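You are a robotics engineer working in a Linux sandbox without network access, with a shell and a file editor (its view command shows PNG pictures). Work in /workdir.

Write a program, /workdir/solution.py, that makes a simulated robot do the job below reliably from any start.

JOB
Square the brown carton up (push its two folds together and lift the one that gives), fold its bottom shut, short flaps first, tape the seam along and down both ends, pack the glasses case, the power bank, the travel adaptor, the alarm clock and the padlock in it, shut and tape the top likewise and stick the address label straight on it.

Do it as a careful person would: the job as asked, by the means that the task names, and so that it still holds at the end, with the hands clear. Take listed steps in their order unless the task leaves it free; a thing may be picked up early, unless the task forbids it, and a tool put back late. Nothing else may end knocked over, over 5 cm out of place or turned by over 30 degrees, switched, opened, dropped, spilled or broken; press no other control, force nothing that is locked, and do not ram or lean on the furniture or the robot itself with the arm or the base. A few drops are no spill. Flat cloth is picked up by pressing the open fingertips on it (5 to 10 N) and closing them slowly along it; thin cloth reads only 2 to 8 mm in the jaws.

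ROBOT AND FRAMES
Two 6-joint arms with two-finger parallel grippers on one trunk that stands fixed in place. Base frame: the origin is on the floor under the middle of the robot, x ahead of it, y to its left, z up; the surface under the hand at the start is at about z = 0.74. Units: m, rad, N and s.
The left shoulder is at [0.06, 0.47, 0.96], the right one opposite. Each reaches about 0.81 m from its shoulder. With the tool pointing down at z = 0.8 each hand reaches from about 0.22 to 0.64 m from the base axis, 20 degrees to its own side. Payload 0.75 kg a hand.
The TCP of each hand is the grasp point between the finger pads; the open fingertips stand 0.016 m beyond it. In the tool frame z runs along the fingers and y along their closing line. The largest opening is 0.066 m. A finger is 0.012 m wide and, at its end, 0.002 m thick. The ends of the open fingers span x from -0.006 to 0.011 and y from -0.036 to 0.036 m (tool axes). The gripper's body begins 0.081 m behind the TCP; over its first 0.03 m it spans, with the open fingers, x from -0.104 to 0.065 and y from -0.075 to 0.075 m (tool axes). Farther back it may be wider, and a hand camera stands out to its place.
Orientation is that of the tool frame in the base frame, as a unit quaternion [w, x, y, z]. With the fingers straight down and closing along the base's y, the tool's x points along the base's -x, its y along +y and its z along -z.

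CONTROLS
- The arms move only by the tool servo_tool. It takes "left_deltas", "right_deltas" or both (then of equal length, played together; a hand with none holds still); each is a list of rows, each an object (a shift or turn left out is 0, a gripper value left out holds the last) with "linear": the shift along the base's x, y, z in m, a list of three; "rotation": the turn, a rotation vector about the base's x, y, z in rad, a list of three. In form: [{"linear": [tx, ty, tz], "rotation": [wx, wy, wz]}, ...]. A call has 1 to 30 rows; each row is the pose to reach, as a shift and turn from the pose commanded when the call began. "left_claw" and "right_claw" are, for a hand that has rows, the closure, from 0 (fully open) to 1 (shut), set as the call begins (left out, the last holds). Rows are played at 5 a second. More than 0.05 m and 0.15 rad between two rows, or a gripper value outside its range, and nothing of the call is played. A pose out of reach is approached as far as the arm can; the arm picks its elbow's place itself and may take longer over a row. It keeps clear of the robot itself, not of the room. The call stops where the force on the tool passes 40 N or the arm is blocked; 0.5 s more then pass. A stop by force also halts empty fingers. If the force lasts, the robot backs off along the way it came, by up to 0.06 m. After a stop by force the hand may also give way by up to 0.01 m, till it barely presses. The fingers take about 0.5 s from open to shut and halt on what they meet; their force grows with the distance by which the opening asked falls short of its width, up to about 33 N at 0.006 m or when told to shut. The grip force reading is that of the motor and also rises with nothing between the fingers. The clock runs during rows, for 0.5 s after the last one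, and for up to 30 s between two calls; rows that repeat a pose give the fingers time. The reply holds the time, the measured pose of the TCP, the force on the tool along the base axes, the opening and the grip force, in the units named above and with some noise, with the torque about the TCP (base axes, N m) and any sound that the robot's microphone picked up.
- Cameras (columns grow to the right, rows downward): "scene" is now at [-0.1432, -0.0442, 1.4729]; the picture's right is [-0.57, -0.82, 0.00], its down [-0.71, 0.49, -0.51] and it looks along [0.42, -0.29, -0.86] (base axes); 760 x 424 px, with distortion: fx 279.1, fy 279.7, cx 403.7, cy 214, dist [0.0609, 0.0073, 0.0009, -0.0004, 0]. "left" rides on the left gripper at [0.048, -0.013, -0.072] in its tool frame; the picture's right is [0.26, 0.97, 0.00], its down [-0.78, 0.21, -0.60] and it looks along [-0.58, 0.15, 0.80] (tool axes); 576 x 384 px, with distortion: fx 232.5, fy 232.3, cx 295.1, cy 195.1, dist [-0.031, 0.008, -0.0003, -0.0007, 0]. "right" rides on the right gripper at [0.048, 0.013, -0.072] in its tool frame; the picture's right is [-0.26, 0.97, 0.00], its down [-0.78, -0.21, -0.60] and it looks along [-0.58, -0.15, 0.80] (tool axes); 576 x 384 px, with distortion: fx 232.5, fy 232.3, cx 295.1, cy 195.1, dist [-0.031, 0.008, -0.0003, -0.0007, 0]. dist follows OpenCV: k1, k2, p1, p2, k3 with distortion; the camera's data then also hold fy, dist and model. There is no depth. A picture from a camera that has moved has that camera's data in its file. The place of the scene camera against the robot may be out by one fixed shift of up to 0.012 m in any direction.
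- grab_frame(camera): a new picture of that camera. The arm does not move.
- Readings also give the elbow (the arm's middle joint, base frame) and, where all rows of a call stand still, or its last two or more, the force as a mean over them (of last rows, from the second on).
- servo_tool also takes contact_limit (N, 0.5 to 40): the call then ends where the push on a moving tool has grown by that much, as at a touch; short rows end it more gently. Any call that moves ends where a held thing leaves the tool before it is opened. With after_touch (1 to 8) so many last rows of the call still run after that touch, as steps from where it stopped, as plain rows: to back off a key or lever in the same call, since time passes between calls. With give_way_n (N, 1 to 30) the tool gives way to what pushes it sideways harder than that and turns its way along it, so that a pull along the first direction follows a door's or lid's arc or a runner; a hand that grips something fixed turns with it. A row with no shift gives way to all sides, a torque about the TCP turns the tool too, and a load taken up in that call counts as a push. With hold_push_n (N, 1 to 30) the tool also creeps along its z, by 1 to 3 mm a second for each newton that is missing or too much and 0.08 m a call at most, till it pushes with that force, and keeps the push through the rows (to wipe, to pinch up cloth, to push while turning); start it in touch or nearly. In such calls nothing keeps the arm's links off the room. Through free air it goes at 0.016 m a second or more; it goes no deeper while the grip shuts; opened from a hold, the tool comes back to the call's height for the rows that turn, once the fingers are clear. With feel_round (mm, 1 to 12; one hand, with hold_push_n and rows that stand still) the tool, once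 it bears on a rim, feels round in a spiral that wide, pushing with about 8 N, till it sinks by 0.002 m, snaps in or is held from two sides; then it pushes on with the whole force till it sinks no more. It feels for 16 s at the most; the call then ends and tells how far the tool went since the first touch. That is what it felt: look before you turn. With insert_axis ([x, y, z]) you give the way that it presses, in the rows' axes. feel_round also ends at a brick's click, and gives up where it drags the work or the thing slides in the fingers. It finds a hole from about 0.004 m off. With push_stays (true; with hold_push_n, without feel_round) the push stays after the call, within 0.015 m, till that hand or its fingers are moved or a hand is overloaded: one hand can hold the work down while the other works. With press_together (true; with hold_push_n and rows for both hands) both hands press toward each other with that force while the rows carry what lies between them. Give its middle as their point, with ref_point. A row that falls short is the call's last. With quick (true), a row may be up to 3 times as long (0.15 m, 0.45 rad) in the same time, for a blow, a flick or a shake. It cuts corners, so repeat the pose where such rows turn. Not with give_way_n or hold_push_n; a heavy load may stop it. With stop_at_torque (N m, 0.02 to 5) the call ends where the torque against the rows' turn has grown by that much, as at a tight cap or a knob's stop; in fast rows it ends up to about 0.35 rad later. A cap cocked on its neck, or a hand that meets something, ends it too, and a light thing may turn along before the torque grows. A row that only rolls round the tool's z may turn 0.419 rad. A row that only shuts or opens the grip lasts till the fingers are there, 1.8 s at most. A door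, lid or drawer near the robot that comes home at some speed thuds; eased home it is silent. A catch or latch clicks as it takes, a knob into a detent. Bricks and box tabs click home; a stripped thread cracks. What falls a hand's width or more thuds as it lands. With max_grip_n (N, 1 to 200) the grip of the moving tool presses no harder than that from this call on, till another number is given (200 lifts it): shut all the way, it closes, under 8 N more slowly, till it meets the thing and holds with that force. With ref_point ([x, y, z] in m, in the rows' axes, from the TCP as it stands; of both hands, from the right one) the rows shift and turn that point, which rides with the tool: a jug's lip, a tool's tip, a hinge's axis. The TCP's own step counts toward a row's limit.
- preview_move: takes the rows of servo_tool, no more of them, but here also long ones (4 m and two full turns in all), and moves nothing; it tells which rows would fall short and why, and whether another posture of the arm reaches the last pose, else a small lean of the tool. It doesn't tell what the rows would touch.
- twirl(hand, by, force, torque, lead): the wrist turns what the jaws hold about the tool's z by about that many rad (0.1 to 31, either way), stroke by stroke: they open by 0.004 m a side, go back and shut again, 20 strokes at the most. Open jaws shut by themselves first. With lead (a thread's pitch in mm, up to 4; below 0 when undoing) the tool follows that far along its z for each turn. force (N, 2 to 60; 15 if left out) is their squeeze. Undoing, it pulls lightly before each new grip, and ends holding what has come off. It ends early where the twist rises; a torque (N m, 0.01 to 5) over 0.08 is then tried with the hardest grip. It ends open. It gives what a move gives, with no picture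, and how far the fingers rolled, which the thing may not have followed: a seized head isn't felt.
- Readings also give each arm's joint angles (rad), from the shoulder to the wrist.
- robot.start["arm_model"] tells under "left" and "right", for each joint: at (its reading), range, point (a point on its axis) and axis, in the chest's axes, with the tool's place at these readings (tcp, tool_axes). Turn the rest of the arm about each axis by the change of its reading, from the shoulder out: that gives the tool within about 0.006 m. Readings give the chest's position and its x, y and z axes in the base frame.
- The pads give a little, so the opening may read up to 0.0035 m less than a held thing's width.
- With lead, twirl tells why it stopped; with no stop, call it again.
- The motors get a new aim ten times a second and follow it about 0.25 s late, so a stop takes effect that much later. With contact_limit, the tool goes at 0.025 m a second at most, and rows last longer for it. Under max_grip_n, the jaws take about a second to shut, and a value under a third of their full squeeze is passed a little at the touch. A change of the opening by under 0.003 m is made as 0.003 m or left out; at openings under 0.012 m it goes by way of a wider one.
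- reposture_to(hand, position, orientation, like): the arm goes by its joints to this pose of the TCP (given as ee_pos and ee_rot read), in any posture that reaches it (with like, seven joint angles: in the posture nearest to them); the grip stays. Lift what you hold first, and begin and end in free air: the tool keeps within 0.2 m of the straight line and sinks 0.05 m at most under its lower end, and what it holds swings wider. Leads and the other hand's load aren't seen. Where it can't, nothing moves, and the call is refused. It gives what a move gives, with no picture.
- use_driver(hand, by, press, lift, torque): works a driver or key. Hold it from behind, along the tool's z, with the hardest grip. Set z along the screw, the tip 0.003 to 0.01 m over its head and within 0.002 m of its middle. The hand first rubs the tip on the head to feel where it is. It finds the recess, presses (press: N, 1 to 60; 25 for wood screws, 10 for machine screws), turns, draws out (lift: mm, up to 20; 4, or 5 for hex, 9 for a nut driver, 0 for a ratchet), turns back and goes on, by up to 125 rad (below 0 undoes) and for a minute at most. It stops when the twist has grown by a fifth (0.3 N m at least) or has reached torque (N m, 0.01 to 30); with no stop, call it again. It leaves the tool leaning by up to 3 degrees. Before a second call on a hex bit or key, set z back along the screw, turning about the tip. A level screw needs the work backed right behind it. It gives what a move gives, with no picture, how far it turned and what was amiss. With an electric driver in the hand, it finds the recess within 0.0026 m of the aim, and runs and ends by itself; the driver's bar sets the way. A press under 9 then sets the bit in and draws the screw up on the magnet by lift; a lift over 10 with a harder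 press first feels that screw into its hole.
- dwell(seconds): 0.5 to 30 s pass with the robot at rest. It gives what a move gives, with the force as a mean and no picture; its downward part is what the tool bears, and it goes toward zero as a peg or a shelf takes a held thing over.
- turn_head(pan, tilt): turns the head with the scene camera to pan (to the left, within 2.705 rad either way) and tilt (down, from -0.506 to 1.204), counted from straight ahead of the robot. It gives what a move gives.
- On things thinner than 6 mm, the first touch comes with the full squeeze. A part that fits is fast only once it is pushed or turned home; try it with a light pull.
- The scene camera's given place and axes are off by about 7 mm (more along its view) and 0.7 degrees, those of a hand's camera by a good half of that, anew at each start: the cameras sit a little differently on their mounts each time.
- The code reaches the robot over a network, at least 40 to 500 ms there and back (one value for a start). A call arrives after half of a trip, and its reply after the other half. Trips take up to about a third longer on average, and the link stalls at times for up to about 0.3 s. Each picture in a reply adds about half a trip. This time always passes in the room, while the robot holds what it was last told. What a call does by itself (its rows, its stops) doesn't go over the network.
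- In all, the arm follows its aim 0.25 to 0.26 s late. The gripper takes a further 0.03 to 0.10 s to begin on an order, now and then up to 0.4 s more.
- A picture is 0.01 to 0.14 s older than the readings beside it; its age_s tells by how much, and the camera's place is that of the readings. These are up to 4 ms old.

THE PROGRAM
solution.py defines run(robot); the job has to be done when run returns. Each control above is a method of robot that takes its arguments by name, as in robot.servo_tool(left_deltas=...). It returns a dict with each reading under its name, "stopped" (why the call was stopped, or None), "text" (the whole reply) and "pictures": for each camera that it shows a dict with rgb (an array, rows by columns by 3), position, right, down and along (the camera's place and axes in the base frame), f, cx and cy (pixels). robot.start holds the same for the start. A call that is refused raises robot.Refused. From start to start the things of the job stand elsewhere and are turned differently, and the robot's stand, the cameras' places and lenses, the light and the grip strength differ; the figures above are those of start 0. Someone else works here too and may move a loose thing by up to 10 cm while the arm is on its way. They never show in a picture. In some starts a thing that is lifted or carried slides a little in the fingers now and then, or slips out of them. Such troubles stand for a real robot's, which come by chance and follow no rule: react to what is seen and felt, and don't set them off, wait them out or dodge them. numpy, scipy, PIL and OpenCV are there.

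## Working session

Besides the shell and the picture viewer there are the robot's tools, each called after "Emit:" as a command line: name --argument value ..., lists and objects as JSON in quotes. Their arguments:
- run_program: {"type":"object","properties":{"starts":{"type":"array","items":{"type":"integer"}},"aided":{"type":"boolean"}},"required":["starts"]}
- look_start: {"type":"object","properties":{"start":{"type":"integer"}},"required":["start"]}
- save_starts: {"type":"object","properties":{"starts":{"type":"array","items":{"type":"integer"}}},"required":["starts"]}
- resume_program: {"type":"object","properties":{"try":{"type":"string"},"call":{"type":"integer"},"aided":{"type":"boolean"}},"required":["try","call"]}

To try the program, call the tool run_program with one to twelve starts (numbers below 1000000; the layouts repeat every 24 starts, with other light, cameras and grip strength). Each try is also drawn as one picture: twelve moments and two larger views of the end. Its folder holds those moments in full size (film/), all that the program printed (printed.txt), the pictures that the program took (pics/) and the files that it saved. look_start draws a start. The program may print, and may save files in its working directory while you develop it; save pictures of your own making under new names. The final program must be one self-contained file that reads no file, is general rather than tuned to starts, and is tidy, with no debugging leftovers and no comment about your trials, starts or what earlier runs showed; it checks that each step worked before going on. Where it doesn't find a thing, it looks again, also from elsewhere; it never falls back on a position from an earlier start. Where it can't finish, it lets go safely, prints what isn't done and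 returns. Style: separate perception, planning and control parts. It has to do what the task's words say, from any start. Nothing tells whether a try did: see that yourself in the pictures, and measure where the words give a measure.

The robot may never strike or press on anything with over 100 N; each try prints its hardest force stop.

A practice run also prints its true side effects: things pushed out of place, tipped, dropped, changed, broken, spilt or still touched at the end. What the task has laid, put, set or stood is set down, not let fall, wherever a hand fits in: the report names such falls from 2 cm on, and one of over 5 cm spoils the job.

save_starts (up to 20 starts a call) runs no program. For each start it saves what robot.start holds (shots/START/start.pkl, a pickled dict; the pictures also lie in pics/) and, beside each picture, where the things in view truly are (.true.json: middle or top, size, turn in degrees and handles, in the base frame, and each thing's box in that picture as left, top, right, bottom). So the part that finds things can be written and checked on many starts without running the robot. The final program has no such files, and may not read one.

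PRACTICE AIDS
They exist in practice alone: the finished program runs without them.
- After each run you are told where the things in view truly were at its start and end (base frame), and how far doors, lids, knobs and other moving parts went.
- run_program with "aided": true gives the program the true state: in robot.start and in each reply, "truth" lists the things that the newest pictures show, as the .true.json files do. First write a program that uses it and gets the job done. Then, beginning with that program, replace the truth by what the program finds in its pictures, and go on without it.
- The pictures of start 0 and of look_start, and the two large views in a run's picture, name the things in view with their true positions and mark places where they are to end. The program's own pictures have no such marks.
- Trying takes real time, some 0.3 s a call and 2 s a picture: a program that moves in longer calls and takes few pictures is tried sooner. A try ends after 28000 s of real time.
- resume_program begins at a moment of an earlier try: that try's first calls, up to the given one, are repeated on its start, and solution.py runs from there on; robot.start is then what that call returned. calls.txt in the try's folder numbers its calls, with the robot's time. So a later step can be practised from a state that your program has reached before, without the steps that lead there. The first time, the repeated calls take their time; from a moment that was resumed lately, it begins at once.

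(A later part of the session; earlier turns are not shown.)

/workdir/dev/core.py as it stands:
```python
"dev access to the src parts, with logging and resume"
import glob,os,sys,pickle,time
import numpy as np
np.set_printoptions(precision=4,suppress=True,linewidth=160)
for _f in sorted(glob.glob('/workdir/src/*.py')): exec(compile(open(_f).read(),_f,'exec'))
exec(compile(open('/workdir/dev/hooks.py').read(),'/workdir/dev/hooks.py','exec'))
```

Emit:
run_program --starts '[4020,4021,4022,4023,4024,4025,4026,4027,4028,4029,4030,4031]'

```text
start 4020: the program ran to its end; ended at 2347 s after 1111 calls; force stops 1, the hardest at 40 N; side effects: none; picture: runs/140_start4020/film.png
truly, at the start (base frame, m): glasses case middle [0.402, 0.0, 0.757], turned 7.0 degrees; brown carton inside top [0.523, -0.35, 0.841], turned -89.0 degrees; power bank middle [0.505, -0.131, 0.751], turned 71.0 degrees; travel adaptor middle [0.411, -0.121, 0.759], turned -72.0 degrees; alarm clock middle [0.631, 0.089, 0.752], turned -177.0 degrees; padlock middle [0.409, 0.127, 0.749], turned -77.0 degrees; address label middle [0.62, -0.068, 0.815], turned -81.0 degrees; folded teal t-shirt middle [0.519, 0.655, 0.771], turned -89.0 degrees; folded teal t-shirt middle [0.511, 0.646, 0.75], turned -91.0 degrees; brown carton left bottom flap middle [0.471, -0.324, 0.749], turned to 0.0 degrees (shut 90.0, open 0.0); brown carton front bottom flap middle [0.467, -0.351, 0.742], turned to 0.0 degrees (shut 90.0, open 0.0); brown carton left wall middle [0.564, -0.322, 0.749], turned to 2.0 degrees (shut 90.0, open 0.0); brown carton back bottom flap middle [0.471, -0.546, 0.752], turned to 0.0 degrees (shut 90.0, open 0.0); brown carton back wall middle [0.568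, -0.544, 0.752], turned to 178.0 degrees (shut 90.0, open 0.0); brown carton left top flap middle [0.658, -0.32, 0.749], turned to 0.0 degrees (shut 90.0, open 0.0); brown carton front top flap middle [0.662, -0.348, 0.742], turned to 0.0 degrees (shut 90.0, open 0.0)
truly, at the end (base frame, m): brown carton middle [0.509, -0.132, 0.79], turned -46.0 degrees; address label middle [0.396, -0.226, 0.84], turned -135.0 degrees
truly, parts that move: brown carton left bottom flap turns from 90 (shut) to 0 (open) degrees: 0 at the start, 0 to 105.9 on the way, 89.8 at the end; brown carton front bottom flap turns from 90 (shut) to 0 (open) degrees: 0 at the start, -0.9 to 90.3 on the way, 90 at the end; brown carton left wall turns from 90 (shut) to 0 (open) degrees: 2 at the start, 2 to 135 on the way, 89.8 at the end; brown carton back bottom flap turns from 90 (shut) to 0 (open) degrees: 0 at the start, 0 to 90.2 on the way, 90.1 at the end; brown carton back wall turns from 90 (shut) to 0 (open) degrees: 178 at the start, 45 to 178 on the way, 90.2 at the end; brown carton left top flap turns from 90 (shut) to 0 (open) degrees: 0 at the start, 0 to 104.8 on the way, 89.8 at the end; brown carton front top flap turns from 90 (shut) to 0 (open) degrees: 0 at the start, -2 to 90.2 on the way, 89.9 at the end; brown carton right bottom flap turns from 90 (shut) to 0 (open) degrees: -0 at the start, -0 to 118.7 on the way, 89.8 at the end
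square: stopped in row 9 (left hand): the force on the tool passed its limit at 40 N (the readings are from after the stop); the commanded pose is now the measured one
pack_next: stopped in row 4 (right hand): the held thing left the tool; the commanded pose is now the measured one
pack_next: stopped in row 4 (left hand): the held thing left the tool; the commanded pose is now the measured one
stick_label: the carton does not slide into place
stick_label: the label is not where it was
Done.

start 4021: the program ran to its end; ended at 2117 s after 843 calls; force stops 0; side effects: none; picture: runs/140_start4021/film.png
truly, at the start (base frame, m): brown carton middle [0.447, -0.287, 0.742], turned -69.0 degrees; glasses case middle [0.421, 0.053, 0.757], turned 138.0 degrees; brown carton inside top [0.408, -0.302, 0.841], turned -69.0 degrees; power bank middle [0.448, 0.202, 0.751], turned 157.0 degrees; travel adaptor middle [0.289, -0.055, 0.759], turned 76.0 degrees; alarm clock middle [0.397, -0.088, 0.752], turned 164.0 degrees; padlock middle [0.601, -0.109, 0.749], turned 113.0 degrees; address label middle [0.565, 0.006, 0.815], turned -88.0 degrees; brown carton left bottom flap middle [0.35, -0.295, 0.749], turned to 0.0 degrees (shut 90.0, open 0.0); brown carton front bottom flap middle [0.356, -0.322, 0.742], turned to 0.0 degrees (shut 90.0, open 0.0); brown carton left wall middle [0.437, -0.261, 0.749], turned to 2.0 degrees (shut 90.0, open 0.0); label feeder middle [0.583, 0.007, 0.777], turned -88.0 degrees; brown carton left top flap middle [0.524, -0.227, 0.749], turned to 0.0 degrees (shut 90.0, open 0.0); brown carton front top flap middle [0.538, -0.252, 0.742], turned to 0.0 degrees (shut 90.0, open 0.0); brown carton back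 bottom flap middle [0.427, -0.504, 0.752], turned to 0.0 degrees (shut 90.0, open 0.0); brown carton back wall middle [0.518, -0.469, 0.752], turned to 178.0 degrees (shut 90.0, open 0.0)
truly, at the end (base frame, m): brown carton middle [0.462, -0.219, 0.79], turned -88.0 degrees; address label middle [0.32, -0.213, 0.84], turned -177.0 degrees; folded teal t-shirt middle [0.469, 0.705, 0.771], turned -89.0 degrees; folded teal t-shirt middle [0.461, 0.696, 0.75], turned -91.0 degrees
truly, parts that move: brown carton left bottom flap turns from 90 (shut) to 0 (open) degrees: 0 at the start, 0 to 106.4 on the way, 89.8 at the end; brown carton front bottom flap turns from 90 (shut) to 0 (open) degrees: 0 at the start, -0.1 to 90.3 on the way, 90 at the end; brown carton left wall turns from 90 (shut) to 0 (open) degrees: 2 at the start, 2 to 135 on the way, 89.9 at the end; brown carton left top flap turns from 90 (shut) to 0 (open) degrees: 0 at the start, 0 to 104.1 on the way, 89.9 at the end; brown carton front top flap turns from 90 (shut) to 0 (open) degrees: 0 at the start, -2.4 to 90.2 on the way, 90 at the end; brown carton back bottom flap turns from 90 (shut) to 0 (open) degrees: 0 at the start, -0.7 to 90.2 on the way, 90.1 at the end; brown carton back wall turns from 90 (shut) to 0 (open) degrees: 178 at the start, 45 to 178 on the way, 90.1 at the end; brown carton back top flap turns from 90 (shut) to 0 (open) degrees: 0 at the start, -1.6 to 90.3 on the way, 90.1 at the end
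clear_next: stopped in row 5 (right hand): the held thing left the tool; the commanded pose is now the measured one
Done.

start 4022: the program ran to its end; ended at 1789 s after 881 calls; force stops 0; side effects: none; picture: runs/140_start4022/film.png
truly, at the start (base frame, m): brown carton middle [0.497, -0.145, 0.742], turned -90.0 degrees; glasses case middle [0.437, 0.212, 0.757], turned -2.0 degrees; brown carton inside top [0.455, -0.145, 0.841], turned -90.0 degrees; power bank middle [0.427, 0.127, 0.751], turned 3.0 degrees; travel adaptor middle [0.559, 0.03, 0.759], turned -89.0 degrees; alarm clock middle [0.487, 0.042, 0.752], turned -95.0 degrees; padlock middle [0.41, 0.307, 0.749], turned -45.0 degrees; address label middle [0.63, 0.167, 0.815], turned -90.0 degrees; brown carton left bottom flap middle [0.403, -0.117, 0.749], turned to 0.0 degrees (shut 90.0, open 0.0); brown carton front bottom flap middle [0.399, -0.145, 0.742], turned to 0.0 degrees (shut 90.0, open 0.0); brown carton left wall middle [0.497, -0.117, 0.749], turned to 2.0 degrees (shut 90.0, open 0.0); brown carton back bottom flap middle [0.399, -0.34, 0.752], turned to 0.0 degrees (shut 90.0, open 0.0); brown carton back wall middle [0.497, -0.34, 0.752], turned to 178.0 degrees (shut 90.0, open 0.0); brown carton left top flap middle [0.591, -0.117, 0.749], turned to 0.0 degrees (shut 90.0, open 0.0); brown carton front top flap middle [0.595, -0.145, 0.742], turned to 0.0 degrees (shut 90.0, open 0.0); brown carton back top flap middle [0.595, -0.34, 0.752], turned to 0.0 degrees (shut 90.0, open 0.0)
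truly, at the end (base frame, m): address label middle [0.356, -0.202, 0.84], turned -173.0 degrees
truly, parts that move: brown carton left bottom flap turns from 90 (shut) to 0 (open) degrees: 0 at the start, 0 to 104.8 on the way, 89.8 at the end; brown carton front bottom flap turns from 90 (shut) to 0 (open) degrees: 0 at the start, -0.7 to 90.3 on the way, 90.1 at the end; brown carton left wall turns from 90 (shut) to 0 (open) degrees: 2 at the start, 2 to 135 on the way, 90.3 at the end; brown carton back bottom flap turns from 90 (shut) to 0 (open) degrees: 0 at the start, 0 to 90.2 on the way, 90.1 at the end; brown carton back wall turns from 90 (shut) to 0 (open) degrees: 178 at the start, 45 to 178 on the way, 89.7 at the end; brown carton left top flap turns from 90 (shut) to 0 (open) degrees: 0 at the start, 0 to 101.3 on the way, 89.9 at the end; brown carton front top flap turns from 90 (shut) to 0 (open) degrees: 0 at the start, -2.8 to 90.2 on the way, 90.1 at the end; brown carton back top flap turns from 90 (shut) to 0 (open) degrees: 0 at the start, -1.5 to 90.3 on the way, 90.1 at the end
Done.

start 4023: the program ran to its end; ended at 1746 s after 815 calls; force stops 0; side effects: none; picture: runs/140_start4023/film.png
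truly, at the start (base frame, m): brown carton middle [0.447, -0.295, 0.742], turned -90.0 degrees; glasses case middle [0.387, 0.062, 0.757], turned -2.0 degrees; brown carton inside top [0.405, -0.295, 0.841], turned -90.0 degrees; power bank middle [0.436, -0.023, 0.751], turned -166.0 degrees; travel adaptor middle [0.398, 0.157, 0.759], turned -98.0 degrees; alarm clock middle [0.437, -0.108, 0.752], turned -95.0 degrees; padlock middle [0.608, -0.148, 0.749], turned 90.0 degrees; address label middle [0.58, 0.017, 0.815], turned -90.0 degrees; brown carton left wall middle [0.447, -0.267, 0.749], turned to 2.0 degrees (shut 90.0, open 0.0); brown carton back wall middle [0.447, -0.49, 0.752], turned to 178.0 degrees (shut 90.0, open 0.0); brown carton left top flap middle [0.541, -0.267, 0.749], turned to 0.0 degrees (shut 90.0, open 0.0); brown carton front top flap middle [0.545, -0.295, 0.742], turned to 0.0 degrees (shut 90.0, open 0.0); brown carton left bottom flap middle [0.353, -0.267, 0.749], turned to 0.0 degrees (shut 90.0, open 0.0); brown carton front bottom flap middle [0.349, -0.295, 0.742], turned to 0.0 degrees (shut 90.0, open 0.0); brown carton back top flap middle [0.544, -0.49, 0.752], turned to 0.0 degrees (shut 90.0, open 0.0); brown carton back bottom flap middle [0.349, -0.49, 0.752], turned to 0.0 degrees (shut 90.0, open 0.0)
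truly, at the end (base frame, m): address label middle [0.333, -0.224, 0.84], turned -177.0 degrees; folded teal t-shirt middle [0.469, 0.705, 0.771], turned -89.0 degrees; brown carton right top flap middle [0.378, -0.313, 0.834], turned to 89.9 degrees (shut 90.0, open 0.0); folded teal t-shirt middle [0.461, 0.696, 0.75], turned -91.0 degrees
truly, parts that move: brown carton left wall turns from 90 (shut) to 0 (open) degrees: 2 at the start, 2 to 121.7 on the way, 90 at the end; brown carton back wall turns from 90 (shut) to 0 (open) degrees: 178 at the start, 45 to 178 on the way, 90 at the end; brown carton left top flap turns from 90 (shut) to 0 (open) degrees: 0 at the start, 0 to 99.4 on the way, 89.9 at the end; brown carton front top flap turns from 90 (shut) to 0 (open) degrees: 0 at the start, -2.3 to 90.2 on the way, 90.1 at the end; brown carton left bottom flap turns from 90 (shut) to 0 (open) degrees: 0 at the start, 0 to 106.6 on the way, 89.8 at the end; brown carton front bottom flap turns from 90 (shut) to 0 (open) degrees: 0 at the start, -0.4 to 90.3 on the way, 90 at the end; brown carton back top flap turns from 90 (shut) to 0 (open) degrees: 0 at the start, -1.7 to 90.3 on the way, 90.2 at the end; brown carton back bottom flap turns from 90 (shut) to 0 (open) degrees: 0 at the start, -0.9 to 90.2 on the way, 90.1 at the end
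clear_next: the glasses case is not where it was
Done.

start 4024: the program ran to its end; ended at 2041 s after 837 calls; force stops 0; side effects: none; picture: runs/140_start4024/film.png
truly, at the start (base frame, m): glasses case middle [0.434, 0.169, 0.757], turned 9.0 degrees; brown carton inside top [0.466, -0.246, 0.841], turned -83.0 degrees; power bank middle [0.377, 0.022, 0.751], turned -175.0 degrees; travel adaptor middle [0.365, -0.084, 0.759], turned 128.0 degrees; alarm clock middle [0.49, -0.034, 0.752], turned -84.0 degrees; padlock middle [0.554, 0.075, 0.749], turned 15.0 degrees; address label middle [0.646, 0.086, 0.815], turned -86.0 degrees; brown carton left bottom flap middle [0.411, -0.225, 0.749], turned to 0.0 degrees (shut 90.0, open 0.0); brown carton front bottom flap middle [0.411, -0.253, 0.742], turned to 0.0 degrees (shut 90.0, open 0.0); brown carton left wall middle [0.504, -0.213, 0.749], turned to 2.0 degrees (shut 90.0, open 0.0); brown carton back bottom flap middle [0.436, -0.446, 0.752], turned to 0.0 degrees (shut 90.0, open 0.0); brown carton left top flap middle [0.597, -0.202, 0.749], turned to 0.0 degrees (shut 90.0, open 0.0); brown carton front top flap middle [0.605, -0.228, 0.742], turned to 0.0 degrees (shut 90.0, open 0.0); brown carton back wall middle [0.533, -0.434, 0.752], turned to 178.0 degrees (shut 90.0, open 0.0); brown carton back top flap middle [0.629, -0.422, 0.752], turned to 0.0 degrees (shut 90.0, open 0.0)
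truly, at the end (base frame, m): address label middle [0.359, -0.197, 0.84], turned -173.0 degrees
truly, parts that move: brown carton left bottom flap turns from 90 (shut) to 0 (open) degrees: 0 at the start, 0 to 106.4 on the way, 89.8 at the end; brown carton front bottom flap turns from 90 (shut) to 0 (open) degrees: 0 at the start, -0.9 to 90.3 on the way, 90 at the end; brown carton left wall turns from 90 (shut) to 0 (open) degrees: 2 at the start, 2 to 135 on the way, 89.8 at the end; brown carton back bottom flap turns from 90 (shut) to 0 (open) degrees: 0 at the start, 0 to 90.2 on the way, 90 at the end; brown carton left top flap turns from 90 (shut) to 0 (open) degrees: 0 at the start, 0 to 105.4 on the way, 89.9 at the end; brown carton front top flap turns from 90 (shut) to 0 (open) degrees: 0 at the start, -3.1 to 90.2 on the way, 90.1 at the end; brown carton back wall turns from 90 (shut) to 0 (open) degrees: 178 at the start, 45 to 178 on the way, 90.2 at the end; brown carton back top flap turns from 90 (shut) to 0 (open) degrees: 0 at the start, -1.4 to 90.3 on the way, 90.1 at the end
Done.

start 4025: the program ran to its end; ended at 2092 s after 966 calls; force stops 0; side effects: none; picture: runs/140_start4025/film.png
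truly, at the start (base frame, m): glasses case middle [0.387, 0.161, 0.757], turned 45.0 degrees; brown carton inside top [0.455, -0.245, 0.841], turned -90.0 degrees; power bank middle [0.427, 0.027, 0.751], turned 3.0 degrees; travel adaptor middle [0.519, 0.079, 0.759], turned 17.0 degrees; alarm clock middle [0.509, -0.063, 0.752], turned -149.0 degrees; padlock middle [0.541, 0.19, 0.749], turned 53.0 degrees; address label middle [0.63, 0.067, 0.815], turned -90.0 degrees; folded teal t-shirt middle [0.519, 0.755, 0.771], turned -89.0 degrees; folded teal t-shirt middle [0.511, 0.746, 0.75], turned -91.0 degrees; brown carton left bottom flap middle [0.403, -0.217, 0.749], turned to 0.0 degrees (shut 90.0, open 0.0); brown carton front bottom flap middle [0.399, -0.245, 0.742], turned to 0.0 degrees (shut 90.0, open 0.0); brown carton left wall middle [0.497, -0.217, 0.749], turned to 2.0 degrees (shut 90.0, open 0.0); brown carton back bottom flap middle [0.399, -0.44, 0.752], turned to 0.0 degrees (shut 90.0, open 0.0); brown carton left top flap middle [0.591, -0.217, 0.749], turned to 0.0 degrees (shut 90.0, open 0.0); brown carton back wall middle [0.497, -0.44, 0.752], turned to 178.0 degrees (shut 90.0, open 0.0); brown carton front top flap middle [0.595, -0.245, 0.742], turned to 0.0 degrees (shut 90.0, open 0.0)
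truly, at the end (base frame, m): address label middle [0.362, -0.205, 0.84], turned -174.0 degrees
truly, parts that move: brown carton left bottom flap turns from 90 (shut) to 0 (open) degrees: 0 at the start, 0 to 106 on the way, 89.8 at the end; brown carton front bottom flap turns from 90 (shut) to 0 (open) degrees: 0 at the start, 0 to 90.3 on the way, 90.1 at the end; brown carton left wall turns from 90 (shut) to 0 (open) degrees: 2 at the start, 2 to 135 on the way, 89.9 at the end; brown carton back bottom flap turns from 90 (shut) to 0 (open) degrees: 0 at the start, -1.3 to 90.2 on the way, 90.1 at the end; brown carton left top flap turns from 90 (shut) to 0 (open) degrees: 0 at the start, 0 to 104.8 on the way, 89.9 at the end; brown carton back wall turns from 90 (shut) to 0 (open) degrees: 178 at the start, 45 to 178 on the way, 90.1 at the end; brown carton front top flap turns from 90 (shut) to 0 (open) degrees: 0 at the start, -2 to 90.2 on the way, 90.1 at the end; brown carton back top flap turns from 90 (shut) to 0 (open) degrees: 0 at the start, -1.7 to 90.3 on the way, 90.1 at the end
tape_shut: stopped in row 12 (right hand): the held thing left the tool; the commanded pose is now the measured one
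tape_shut: stopped in row 15 (right hand): the held thing left the tool; the commanded pose is now the measured one
Done.

start 4026: the program ran to its end; ended at 1792 s after 816 calls; force stops 0; side effects: none; picture: runs/140_start4026/film.png
truly, at the start (base frame, m): brown carton middle [0.531, -0.27, 0.742], turned -86.0 degrees; glasses case middle [0.386, 0.212, 0.757], turned -118.0 degrees; brown carton inside top [0.489, -0.273, 0.841], turned -86.0 degrees; power bank middle [0.372, 0.023, 0.751], turned -2.0 degrees; travel adaptor middle [0.396, -0.056, 0.759], turned -111.0 degrees; alarm clock middle [0.508, -0.08, 0.752], turned -122.0 degrees; padlock middle [0.598, -0.079, 0.749], turned -162.0 degrees; address label middle [0.533, 0.055, 0.815], turned -91.0 degrees; brown carton left bottom flap middle [0.435, -0.248, 0.749], turned to 0.0 degrees (shut 90.0, open 0.0); brown carton front bottom flap middle [0.433, -0.276, 0.742], turned to 0.0 degrees (shut 90.0, open 0.0); label feeder middle [0.551, 0.055, 0.777], turned -91.0 degrees; brown carton left wall middle [0.529, -0.242, 0.749], turned to 2.0 degrees (shut 90.0, open 0.0); brown carton back bottom flap middle [0.447, -0.471, 0.752], turned to 0.0 degrees (shut 90.0, open 0.0); brown carton right bottom flap middle [0.452, -0.498, 0.745], turned to -0.0 degrees (shut 90.0, open 0.0); brown carton back wall middle [0.544, -0.464, 0.752], turned to 178.0 degrees (shut 90.0, open 0.0); brown carton left top flap middle [0.622, -0.236, 0.749], turned to 0.0 degrees (shut 90.0, open 0.0)
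truly, at the end (base frame, m): address label middle [0.357, -0.203, 0.84], turned -172.0 degrees
truly, parts that move: brown carton left bottom flap turns from 90 (shut) to 0 (open) degrees: 0 at the start, 0 to 107.1 on the way, 89.8 at the end; brown carton front bottom flap turns from 90 (shut) to 0 (open) degrees: 0 at the start, -0.3 to 90.3 on the way, 90.1 at the end; brown carton left wall turns from 90 (shut) to 0 (open) degrees: 2 at the start, 2 to 135 on the way, 89.9 at the end; brown carton back bottom flap turns from 90 (shut) to 0 (open) degrees: 0 at the start, -0.3 to 90.3 on the way, 90 at the end; brown carton right bottom flap turns from 90 (shut) to 0 (open) degrees: -0 at the start, -0 to 121.5 on the way, 89.8 at the end; brown carton back wall turns from 90 (shut) to 0 (open) degrees: 178 at the start, 45 to 178 on the way, 90.1 at the end; brown carton left top flap turns from 90 (shut) to 0 (open) degrees: 0 at the start, 0 to 105.6 on the way, 89.9 at the end; brown carton front top flap turns from 90 (shut) to 0 (open) degrees: 0 at the start, -2.8 to 90.2 on the way, 90.1 at the end
Done.

start 4027: the program ran to its end; ended at 1946 s after 813 calls; force stops 0; side effects: none; picture: runs/140_start4027/film.png
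truly, at the start (base frame, m): glasses case middle [0.416, 0.176, 0.757], turned -49.0 degrees; brown carton inside top [0.457, -0.287, 0.841], turned -83.0 degrees; power bank middle [0.329, -0.005, 0.751], turned 54.0 degrees; travel adaptor middle [0.348, -0.112, 0.759], turned -66.0 degrees; alarm clock middle [0.461, -0.087, 0.752], turned -103.0 degrees; padlock middle [0.622, -0.099, 0.749], turned 160.0 degrees; address label middle [0.563, 0.027, 0.815], turned -77.0 degrees; folded teal t-shirt middle [0.469, 0.705, 0.771], turned -89.0 degrees; folded teal t-shirt middle [0.461, 0.696, 0.75], turned -91.0 degrees; brown carton left bottom flap middle [0.402, -0.266, 0.749], turned to 0.0 degrees (shut 90.0, open 0.0); brown carton front bottom flap middle [0.402, -0.294, 0.742], turned to 0.0 degrees (shut 90.0, open 0.0); brown carton left wall middle [0.495, -0.254, 0.749], turned to 2.0 degrees (shut 90.0, open 0.0); brown carton back bottom flap middle [0.426, -0.487, 0.752], turned to 0.0 degrees (shut 90.0, open 0.0); brown carton left top flap middle [0.588, -0.242, 0.749], turned to 0.0 degrees (shut 90.0, open 0.0); brown carton back wall middle [0.523, -0.475, 0.752], turned to 178.0 degrees (shut 90.0, open 0.0); brown carton front top flap middle [0.595, -0.269, 0.742], turned to 0.0 degrees (shut 90.0, open 0.0)
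truly, at the end (base frame, m): brown carton middle [0.495, -0.227, 0.79], turned -67.0 degrees; power bank middle [0.476, -0.31, 0.758], turned -69.0 degrees; address label middle [0.563, 0.027, 0.815], turned -77.0 degrees; red tape gun middle [0.254, -0.757, 0.767], turned 91.0 degrees; brown carton back top flap middle [0.348, -0.29, 0.868], turned to 53.1 degrees (shut 90.0, open 0.0); folded teal t-shirt middle [0.469, 0.705, 0.771], turned -89.0 degrees; folded teal t-shirt middle [0.461, 0.696, 0.75], turned -91.0 degrees
truly, parts that move: brown carton left bottom flap turns from 90 (shut) to 0 (open) degrees: 0 at the start, 0 to 106.6 on the way, 89.8 at the end; brown carton front bottom flap turns from 90 (shut) to 0 (open) degrees: 0 at the start, -0.3 to 90.3 on the way, 90 at the end; brown carton left wall turns from 90 (shut) to 0 (open) degrees: 2 at the start, 2 to 135 on the way, 89.9 at the end; brown carton back bottom flap turns from 90 (shut) to 0 (open) degrees: 0 at the start, 0 to 90.2 on the way, 90.1 at the end; brown carton left top flap turns from 90 (shut) to 0 (open) degrees: 0 at the start, 0 to 105.8 on the way, 87.8 at the end; brown carton back wall turns from 90 (shut) to 0 (open) degrees: 178 at the start, 45 to 178 on the way, 90.1 at the end; brown carton front top flap turns from 90 (shut) to 0 (open) degrees: 0 at the start, -2.6 to 90.2 on the way, 52.7 at the end; brown carton back top flap turns from 90 (shut) to 0 (open) degrees: 0 at the start, -1.4 to 90.3 on the way, 53.1 at the end
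clear_next: stopped in row 1 (right hand): the held thing left the tool; the commanded pose is now the measured one
tape_shut: stopped in row 24 (right hand): the held thing left the tool; the commanded pose is now the measured one
tape_shut: the fingers missed the tape gun
tape_shut: the gun is not to be seen
tape_shut: the gun is not to be seen
tape_shut: the fingers missed the tape gun
Not done: tape the top, stick the label on, put the tape gun back

start 4028: the program ran to its end; ended at 1886 s after 831 calls; force stops 0; side effects: none; picture: runs/140_start4028/film.png
truly, at the start (base frame, m): glasses case middle [0.439, 0.099, 0.757], turned -147.0 degrees; brown carton inside top [0.471, -0.239, 0.841], turned -96.0 degrees; power bank middle [0.419, 0.209, 0.751], turned 5.0 degrees; travel adaptor middle [0.365, -0.056, 0.759], turned -165.0 degrees; alarm clock middle [0.505, -0.049, 0.752], turned -82.0 degrees; padlock middle [0.604, -0.052, 0.749], turned -109.0 degrees; address label middle [0.656, 0.111, 0.815], turned -121.0 degrees; brown carton front bottom flap middle [0.416, -0.234, 0.742], turned to 0.0 degrees (shut 90.0, open 0.0); brown carton back bottom flap middle [0.396, -0.427, 0.752], turned to 0.0 degrees (shut 90.0, open 0.0); brown carton left bottom flap middle [0.423, -0.206, 0.749], turned to 0.0 degrees (shut 90.0, open 0.0); brown carton right bottom flap middle [0.397, -0.455, 0.745], turned to -0.0 degrees (shut 90.0, open 0.0); brown carton left wall middle [0.516, -0.216, 0.749], turned to 2.0 degrees (shut 90.0, open 0.0); brown carton back wall middle [0.493, -0.437, 0.752], turned to 178.0 degrees (shut 90.0, open 0.0); brown carton left top flap middle [0.609, -0.226, 0.749], turned to 0.0 degrees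 (shut 90.0, open 0.0); brown carton front top flap middle [0.61, -0.254, 0.742], turned to 0.0 degrees (shut 90.0, open 0.0); brown carton back top flap middle [0.59, -0.448, 0.752], turned to 0.0 degrees (shut 90.0, open 0.0)
truly, at the end (base frame, m): address label middle [0.357, -0.205, 0.84], turned -173.0 degrees
truly, parts that move: brown carton front bottom flap turns from 90 (shut) to 0 (open) degrees: 0 at the start, -0.1 to 90.3 on the way, 90.1 at the end; brown carton back bottom flap turns from 90 (shut) to 0 (open) degrees: 0 at the start, -1.8 to 90.2 on the way, 90 at the end; brown carton left bottom flap turns from 90 (shut) to 0 (open) degrees: 0 at the start, 0 to 106.3 on the way, 89.8 at the end; brown carton right bottom flap turns from 90 (shut) to 0 (open) degrees: -0 at the start, -0 to 120.6 on the way, 89.8 at the end; brown carton left wall turns from 90 (shut) to 0 (open) degrees: 2 at the start, 2 to 135 on the way, 90.1 at the end; brown carton back wall turns from 90 (shut) to 0 (open) degrees: 178 at the start, 45 to 178 on the way, 89.9 at the end; brown carton left top flap turns from 90 (shut) to 0 (open) degrees: 0 at the start, 0 to 102.2 on the way, 89.9 at the end; brown carton front top flap turns from 90 (shut) to 0 (open) degrees: 0 at the start, -2.6 to 90.2 on the way, 90.1 at the end
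Done.

start 4029: the program ran to its end; ended at 2215 s after 929 calls; force stops 0; side effects: none; picture: runs/140_start4029/film.png
truly, at the start (base frame, m): brown carton middle [0.447, -0.295, 0.742], turned -90.0 degrees; glasses case middle [0.326, -0.085, 0.757], turned -9.0 degrees; brown carton inside top [0.405, -0.295, 0.841], turned -90.0 degrees; power bank middle [0.322, -0.003, 0.751], turned -179.0 degrees; travel adaptor middle [0.456, -0.006, 0.759], turned 179.0 degrees; alarm clock middle [0.456, -0.128, 0.752], turned -109.0 degrees; padlock middle [0.585, -0.122, 0.749], turned 75.0 degrees; address label middle [0.58, 0.018, 0.815], turned -90.0 degrees; brown carton back bottom flap middle [0.349, -0.49, 0.752], turned to 0.0 degrees (shut 90.0, open 0.0); brown carton front bottom flap middle [0.349, -0.295, 0.742], turned to 0.0 degrees (shut 90.0, open 0.0); brown carton left bottom flap middle [0.353, -0.267, 0.749], turned to 0.0 degrees (shut 90.0, open 0.0); brown carton back wall middle [0.447, -0.49, 0.752], turned to 178.0 degrees (shut 90.0, open 0.0); label feeder middle [0.598, 0.018, 0.777], turned -90.0 degrees; brown carton left wall middle [0.447, -0.267, 0.749], turned to 2.0 degrees (shut 90.0, open 0.0); brown carton back top flap middle [0.545, -0.49, 0.752], turned to 0.0 degrees (shut 90.0, open 0.0); brown carton front top flap middle [0.545, -0.295, 0.742], turned to 0.0 degrees (shut 90.0, open 0.0)
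truly, at the end (base frame, m): address label middle [0.316, -0.225, 0.84], turned -178.0 degrees; brown carton right top flap middle [0.365, -0.312, 0.834], turned to 89.9 degrees (shut 90.0, open 0.0); folded teal t-shirt middle [0.469, 0.705, 0.771], turned -89.0 degrees
truly, parts that move: brown carton back bottom flap turns from 90 (shut) to 0 (open) degrees: 0 at the start, 0 to 90.2 on the way, 90 at the end; brown carton front bottom flap turns from 90 (shut) to 0 (open) degrees: 0 at the start, -0.5 to 90.3 on the way, 90 at the end; brown carton left bottom flap turns from 90 (shut) to 0 (open) degrees: 0 at the start, 0 to 106.6 on the way, 89.8 at the end; brown carton back wall turns from 90 (shut) to 0 (open) degrees: 178 at the start, 45 to 178 on the way, 90.2 at the end; brown carton left wall turns from 90 (shut) to 0 (open) degrees: 2 at the start, 2 to 135 on the way, 89.8 at the end; brown carton back top flap turns from 90 (shut) to 0 (open) degrees: 0 at the start, -1.6 to 90.3 on the way, 90.1 at the end; brown carton front top flap turns from 90 (shut) to 0 (open) degrees: 0 at the start, -2.3 to 90.2 on the way, 90 at the end; brown carton left top flap turns from 90 (shut) to 0 (open) degrees: 0 at the start, 0 to 106.3 on the way, 89.9 at the end
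Done.

start 4030: the program ran to its end; ended at 1944 s after 887 calls; force stops 0; side effects: none; picture: runs/140_start4030/film.png
truly, at the start (base frame, m): brown carton middle [0.411, -0.283, 0.742], turned -94.0 degrees; glasses case middle [0.382, 0.077, 0.757], turned 171.0 degrees; brown carton inside top [0.369, -0.279, 0.841], turned -94.0 degrees; power bank middle [0.415, -0.03, 0.751], turned -97.0 degrees; travel adaptor middle [0.309, -0.065, 0.759], turned -89.0 degrees; alarm clock middle [0.577, -0.127, 0.752], turned 68.0 degrees; padlock middle [0.501, 0.084, 0.749], turned -4.0 degrees; address label middle [0.587, 0.003, 0.815], turned -98.0 degrees; brown carton back wall middle [0.396, -0.477, 0.752], turned to 178.0 degrees (shut 90.0, open 0.0); brown carton left wall middle [0.413, -0.255, 0.749], turned to 2.0 degrees (shut 90.0, open 0.0); brown carton back bottom flap middle [0.299, -0.469, 0.752], turned to 0.0 degrees (shut 90.0, open 0.0); label feeder middle [0.605, 0.001, 0.777], turned -98.0 degrees; brown carton front bottom flap middle [0.313, -0.275, 0.742], turned to 0.0 degrees (shut 90.0, open 0.0); brown carton back top flap middle [0.493, -0.484, 0.752], turned to 0.0 degrees (shut 90.0, open 0.0); brown carton left bottom flap middle [0.319, -0.248, 0.749], turned to 0.0 degrees (shut 90.0, open 0.0); brown carton front top flap middle [0.508, -0.29, 0.742], turned to 0.0 degrees (shut 90.0, open 0.0)
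truly, at the end (base frame, m): address label middle [0.308, -0.231, 0.84], turned -178.0 degrees; folded teal t-shirt middle [0.469, 0.705, 0.771], turned -89.0 degrees; brown carton right top flap middle [0.357, -0.319, 0.834], turned to 89.9 degrees (shut 90.0, open 0.0); folded teal t-shirt middle [0.461, 0.696, 0.75], turned -91.0 degrees
truly, parts that move: brown carton back wall turns from 90 (shut) to 0 (open) degrees: 178 at the start, 45 to 178 on the way, 90.1 at the end; brown carton left wall turns from 90 (shut) to 0 (open) degrees: 2 at the start, 2 to 135 on the way, 89.9 at the end; brown carton back bottom flap turns from 90 (shut) to 0 (open) degrees: 0 at the start, -0.2 to 90.2 on the way, 90 at the end; brown carton front bottom flap turns from 90 (shut) to 0 (open) degrees: 0 at the start, -1.1 to 90.3 on the way, 90 at the end; brown carton back top flap turns from 90 (shut) to 0 (open) degrees: 0 at the start, -2.6 to 90.3 on the way, 90.2 at the end; brown carton left bottom flap turns from 90 (shut) to 0 (open) degrees: 0 at the start, 0 to 107.4 on the way, 89.8 at the end; brown carton front top flap turns from 90 (shut) to 0 (open) degrees: 0 at the start, -2.5 to 90.2 on the way, 90 at the end; brown carton left top flap turns from 90 (shut) to 0 (open) degrees: 0 at the start, 0 to 105.5 on the way, 89.9 at the end
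clear_next: stopped in row 4 (right hand): the held thing left the tool; the commanded pose is now the measured one
pack_next: stopped in row 4 (left hand): the held thing left the tool; the commanded pose is now the measured one
Done.

start 4031: the program ran to its end; ended at 1708 s after 820 calls; force stops 0; side effects: none; picture: runs/140_start4031/film.png
truly, at the start (base frame, m): glasses case middle [0.412, 0.128, 0.757], turned 103.0 degrees; brown carton inside top [0.495, -0.303, 0.841], turned -91.0 degrees; power bank middle [0.366, 0.015, 0.751], turned 0.0 degrees; travel adaptor middle [0.517, -0.115, 0.759], turned 37.0 degrees; alarm clock middle [0.397, -0.115, 0.752], turned 5.0 degrees; padlock middle [0.314, -0.08, 0.749], turned -149.0 degrees; address label middle [0.616, -0.053, 0.815], turned -81.0 degrees; brown carton left bottom flap middle [0.444, -0.275, 0.749], turned to 0.0 degrees (shut 90.0, open 0.0); brown carton front bottom flap middle [0.44, -0.302, 0.742], turned to 0.0 degrees (shut 90.0, open 0.0); brown carton left wall middle [0.538, -0.276, 0.749], turned to 2.0 degrees (shut 90.0, open 0.0); brown carton back bottom flap middle [0.437, -0.497, 0.752], turned to 0.0 degrees (shut 90.0, open 0.0); brown carton right bottom flap middle [0.441, -0.525, 0.745], turned to -0.0 degrees (shut 90.0, open 0.0); brown carton back wall middle [0.535, -0.498, 0.752], turned to 178.0 degrees (shut 90.0, open 0.0); brown carton left top flap middle [0.632, -0.277, 0.749], turned to 0.0 degrees (shut 90.0, open 0.0); brown carton front top flap middle [0.635, -0.305, 0.742], turned to 0.0 degrees (shut 90.0, open 0.0); brown carton back top flap middle [0.632, -0.5, 0.752], turned to 0.0 degrees (shut 90.0, open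 0.0)
truly, at the end (base frame, m): address label middle [0.333, -0.223, 0.84], turned -149.0 degrees
truly, parts that move: brown carton left bottom flap turns from 90 (shut) to 0 (open) degrees: 0 at the start, 0 to 106.9 on the way, 89.8 at the end; brown carton front bottom flap turns from 90 (shut) to 0 (open) degrees: 0 at the start, -0.6 to 90.3 on the way, 90 at the end; brown carton left wall turns from 90 (shut) to 0 (open) degrees: 2 at the start, 2 to 135 on the way, 90.2 at the end; brown carton back bottom flap turns from 90 (shut) to 0 (open) degrees: 0 at the start, 0 to 90.2 on the way, 90.1 at the end; brown carton right bottom flap turns from 90 (shut) to 0 (open) degrees: -0 at the start, -0 to 121.2 on the way, 89.8 at the end; brown carton back wall turns from 90 (shut) to 0 (open) degrees: 178 at the start, 45 to 178 on the way, 89.8 at the end; brown carton left top flap turns from 90 (shut) to 0 (open) degrees: 0 at the start, 0 to 104 on the way, 89.9 at the end; brown carton front top flap turns from 90 (shut) to 0 (open) degrees: 0 at the start, -3.1 to 90.2 on the way, 90.1 at the end
Done.
```

```bash
cd /workdir; cp solution.py tmp/solution_run140.py; ls runs/140_start4027 runs/140_start4027/film; ls runs/140_start4027/pics | tail -30; python3 -c "
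from PIL import Image
print(Image.open('/workdir/runs/140_start4027/film.png').size)"
```

```text
runs/140_start4027:
calls.txt
film
film.png
pics
printed.txt
solution.py

runs/140_start4027/film:
00_0s.png
01_313s.png
02_606s.png
03_964s.png
04_1081s.png
05_1204s.png
06_1367s.png
07_1510s.png
08_1592s.png
09_1712s.png
10_1772s.png
11_1946s.png
790_left.json
790_left.png
792_right.json
792_right.png
794_right.json
794_right.png
807_scene.json
807_scene.png
810_scene.json
810_scene.png
811_right.json
811_right.png
813_right.json
813_right.png
815_left.json
815_left.png
817_left.json
817_left.png
819_right.json
819_right.png
821_right.json
821_right.png
823_right.json
823_right.png
825_right.json
825_right.png
827_left.json
827_left.png
829_left.json
829_left.png
(1280, 1000)
```

View /workdir/runs/140_start4027/film.png

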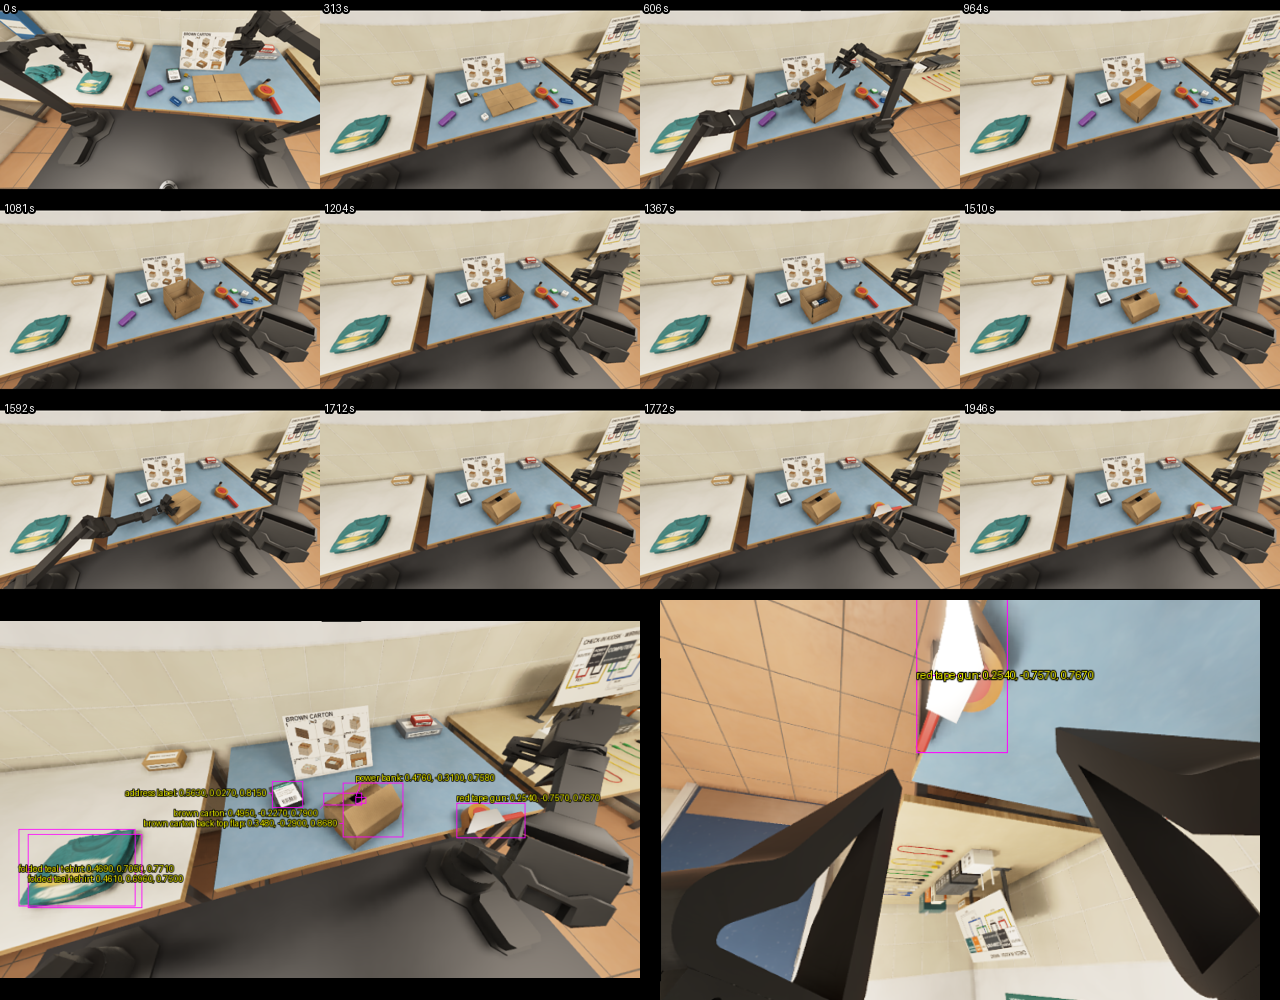

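```bash
cd /workdir; cat > tmp/ends.py <<'P'
import sys,glob,cv2,numpy as np,json
run=sys.argv[1]; tiles=[]
for d in sorted(glob.glob(f'/workdir/runs/{run}_*')):
    fs=sorted(glob.glob(d+'/pics/*_scene.png'),key=lambda f:int(f.split('/')[-1].split('_')[0]))
    im=cv2.imread(fs[-1]); t=cv2.resize(im[150:330,330:650],None,fx=1.5,fy=1.5,interpolation=cv2.INTER_CUBIC)
    cv2.putText(t,d[-4:],(4,16),0,0.6,(0,0,0),2); tiles.append(t)
while len(tiles)%3: tiles.append(tiles[0]*0)
cv2.imwrite('/workdir/tmp/v.png',np.vstack([np.hstack(tiles[i:i+3]) for i in range(0,len(tiles),3)]))
P
python3 tmp/ends.py 140
```

```text
(no output)
```

View /workdir/tmp/v.png

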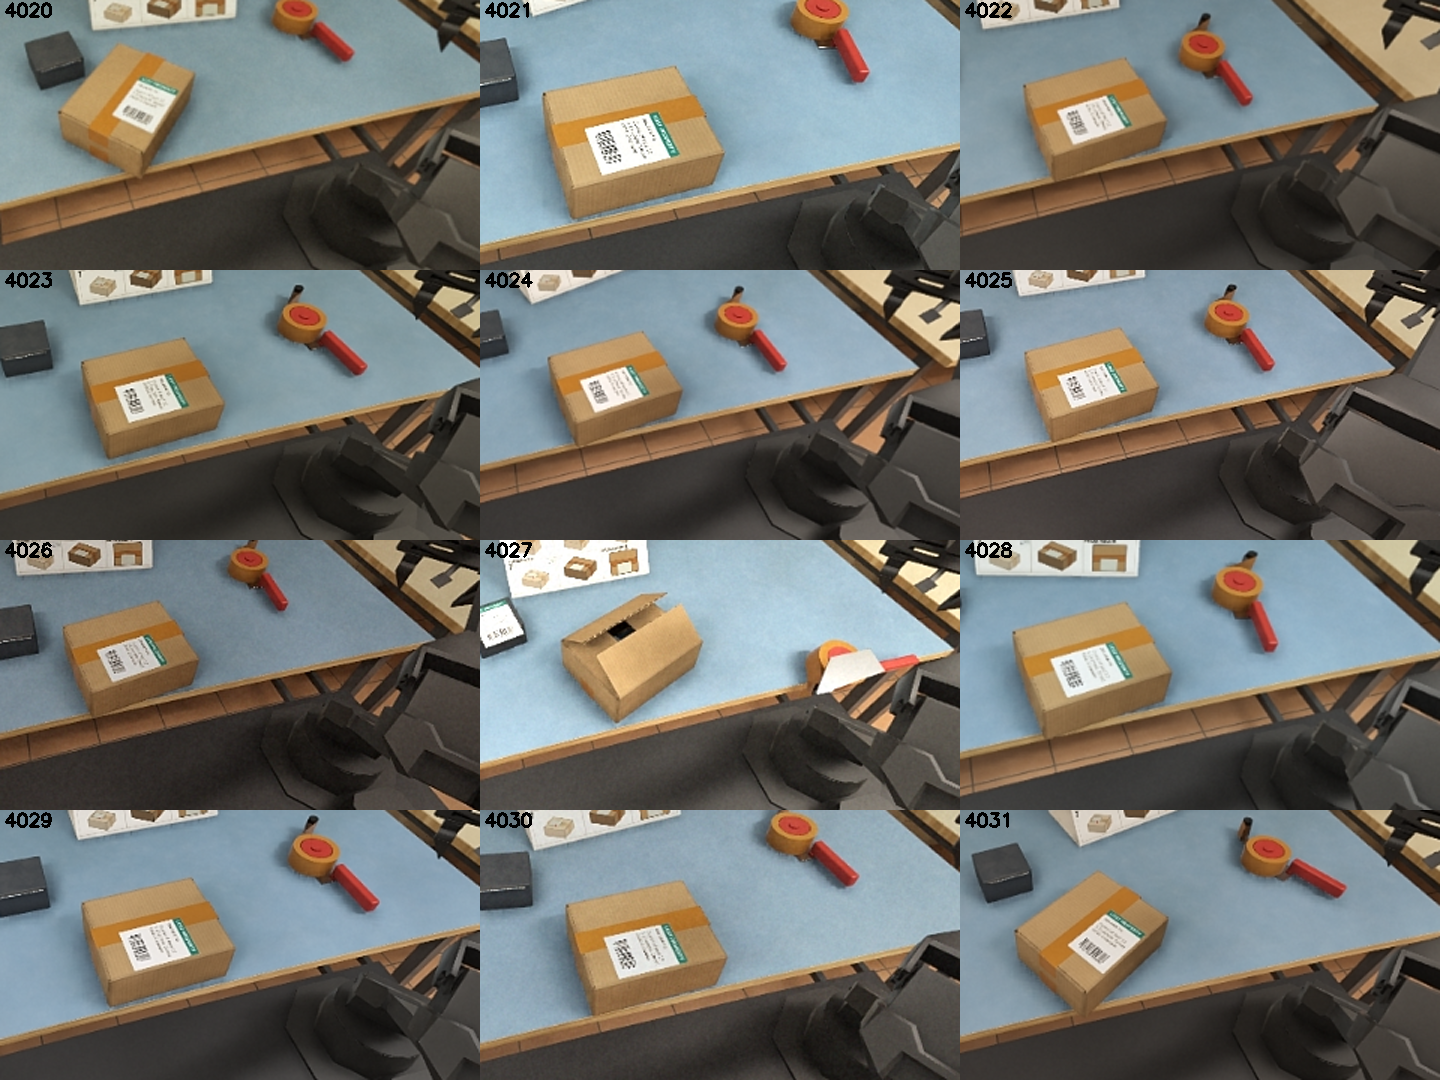

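```bash
cd /workdir; ls runs/140_start4027/pics/*.png | xargs -n1 basename | sort -n | awk -F_ '$1>690' | tr '\n' ' '; echo; tail -n +715 runs/140_start4027/calls.txt | awk '{printf "%s:%s:%s ", $1,$2,substr($4,1,4)}'; cat dev/mv.py; cat tmp/g1.py; cat runs/140_start4027/pics/807_scene.json
```

```text
707_scene.png 710_scene.png 711_right.png 713_right.png 715_right.png 717_right.png 719_left.png 721_left.png 737_scene.png 740_scene.png 741_right.png 743_right.png 745_right.png 747_right.png 749_left.png 751_left.png 753_right.png 755_right.png 768_scene.png 771_scene.png 772_right.png 774_right.png 776_left.png 778_left.png 780_right.png 782_right.png 784_right.png 786_right.png 788_left.png 790_left.png 792_right.png 794_right.png 807_scene.png 810_scene.png 811_right.png 813_right.png 815_left.png 817_left.png 819_right.png 821_right.png 823_right.png 825_right.png 827_left.png 829_left.png 
715:1748.3:grab 716:1750.2:serv 717:1750.7:grab 718:1752.9:serv 719:1754.0:serv 720:1755.7:serv 721:1757.8:serv 722:1759.5:serv 723:1761.4:serv 724:1762.7:serv 725:1763.9:repo 726:1765.2:serv 727:1766.3:repo 728:1767.4:serv 729:1768.5:serv 730:1768.9:grab 731:1770.4:serv 732:1771.5:serv 733:1771.9:grab 734:1773.5:grab 735:1776.6:serv 736:1777.0:grab 737:1779.7:serv 738:1780.6:grab 739:1787.6:serv 740:1788.0:grab 741:1794.9:serv 742:1796.2:grab 743:1799.2:serv 744:1799.5:grab 745:1802.5:serv 746:1803.9:grab 747:1806.7:serv 748:1807.1:grab 749:1809.8:serv 750:1810.7:grab 751:1817.7:serv 752:1818.1:grab 753:1825.0:serv 754:1825.4:grab 755:1827.5:serv 756:1827.9:grab 757:1829.9:serv 758:1831.0:serv 759:1832.8:serv 760:1834.7:serv 761:1836.3:serv 762:1838.2:serv 763:1839.5:serv 764:1840.6:repo 765:1841.9:serv 766:1843.1:repo 767:1844.2:serv 768:1845.2:serv 769:1845.6:grab 770:1847.0:serv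 771:1848.2:serv 772:1848.6:grab 773:1850.1:grab 774:1853.0:serv 775:1853.3:grab 776:1856.0:serv 777:1857.0:grab 778:1864.1:serv 779:1864.5:grab 780:1871.4:serv 781:1872.4:grab 782:1875.3:serv 783:1875.7:grab 784:1878.6:serv 785:1879.9:grab 786:1882.8:serv 787:1883.2:grab 788:1885.9:serv 789:1886.7:grab 790:1893.8:serv 791:1894.1:grab 792:1901.0:serv 793:1907.5:serv 794:1911.4:serv 795:1917.8:serv 796:1918.9:serv 797:1920.6:serv 798:1922.5:serv 799:1924.4:serv 800:1926.5:serv 801:1927.8:serv 802:1928.9:repo 803:1931.6:serv 804:1932.7:repo 805:1933.9:serv 806:1935.6:serv 807:1937.5:serv 808:1939.2:serv 809:1941.1:serv 810:1942.6:serv 811:1943.8:repo 812:1945.1:serv 813:1946.2:repo "dev/mv.py RUN cols x0,y0,x1,y1 start:pic ... : pictures of several starts"
import cv2,numpy as np,sys,glob
run,cols,crop=sys.argv[1],int(sys.argv[2]),list(map(int,sys.argv[3].split(','))); ims=[]
for a in sys.argv[4:]:
    s,n=a.split(':'); f=(glob.glob(f'/workdir/runs/{run}_start{s}/my/{int(n):03d}_*.png') if n.isdigit() else [n])[0]; i=cv2.imread(f)
    if 'scene' in f: i=i[crop[1]:crop[3],crop[0]:crop[2]]
    i=cv2.resize(i,(510,340),interpolation=cv2.INTER_CUBIC); cv2.putText(i,a,(5,18),0,0.6,(0,0,255),2); ims.append(i)
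ims+=[ims[0]*0]*(-len(ims)%cols)
cv2.imwrite('/workdir/tmp/v.png',np.vstack([np.hstack(ims[k:k+cols]) for k in range(0,len(ims),cols)]))
import sys; sys.path.insert(0,'/workdir/dev')
from core import *
def load(run,n):
    f=(glob.glob(f'/workdir/runs/{run}/my/{int(n):03d}_*.pkl') or glob.glob(f'/workdir/runs/{run}*/my/{int(n):03d}_*.pkl'))[0]; d=pickle.load(open(f,'rb')); arms={}
    for k,e in d['arms'].items(): a=Arm(k); a.__dict__.update(e); arms[k]=a
    pic=dict(d['pic'],rgb=cv2.imread(f[:-3]+'png')[:,:,::-1]); c=f[:-4].split('_')[-1]
    v=View(pic).correct(d['scene_error']) if c=='scene' else View(pic,arms[c]).correct(arms[c].mount,arms[c].offsets)
    v.table_colour=table_colour([v]) if c=='scene' else None
    return v,arms,{t['name']:t for t in d['truth'] or []}
def gun_frame(pose,lean=GUN_DROOP):
    G=pose[1]@gun_in_hand(lean).T; return pose[0]-G@GUN_GRIP,G
if __name__=='__main__':
    v,arms,T=load(sys.argv[1],sys.argv[2]); t=T['red tape gun']; o,G=gun_frame(arms['right'].pose)
    print('centre err in gun frame',(vec(*t['centre'])-o)@G,'handle',(vec(*t['handles'][0])-o)@G,'should be',[-0.0939,-0.0179,0],t['foot_top_z'],'roller model',o+G@ROLLER)
{"position": [-0.1182, -0.0228, 1.4889], "right": [-0.2484, -0.9687, 0.0], "down": [-0.7266, 0.1863, -0.6613], "along": [0.6406, -0.1643, -0.7501], "f": 250.7, "cx": 403.7, "cy": 214.0, "fy": 251.2, "dist": [0.0609, 0.0073, 0.0009, -0.0004, 0], "model": "radial", "age_s": 0.045}
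```

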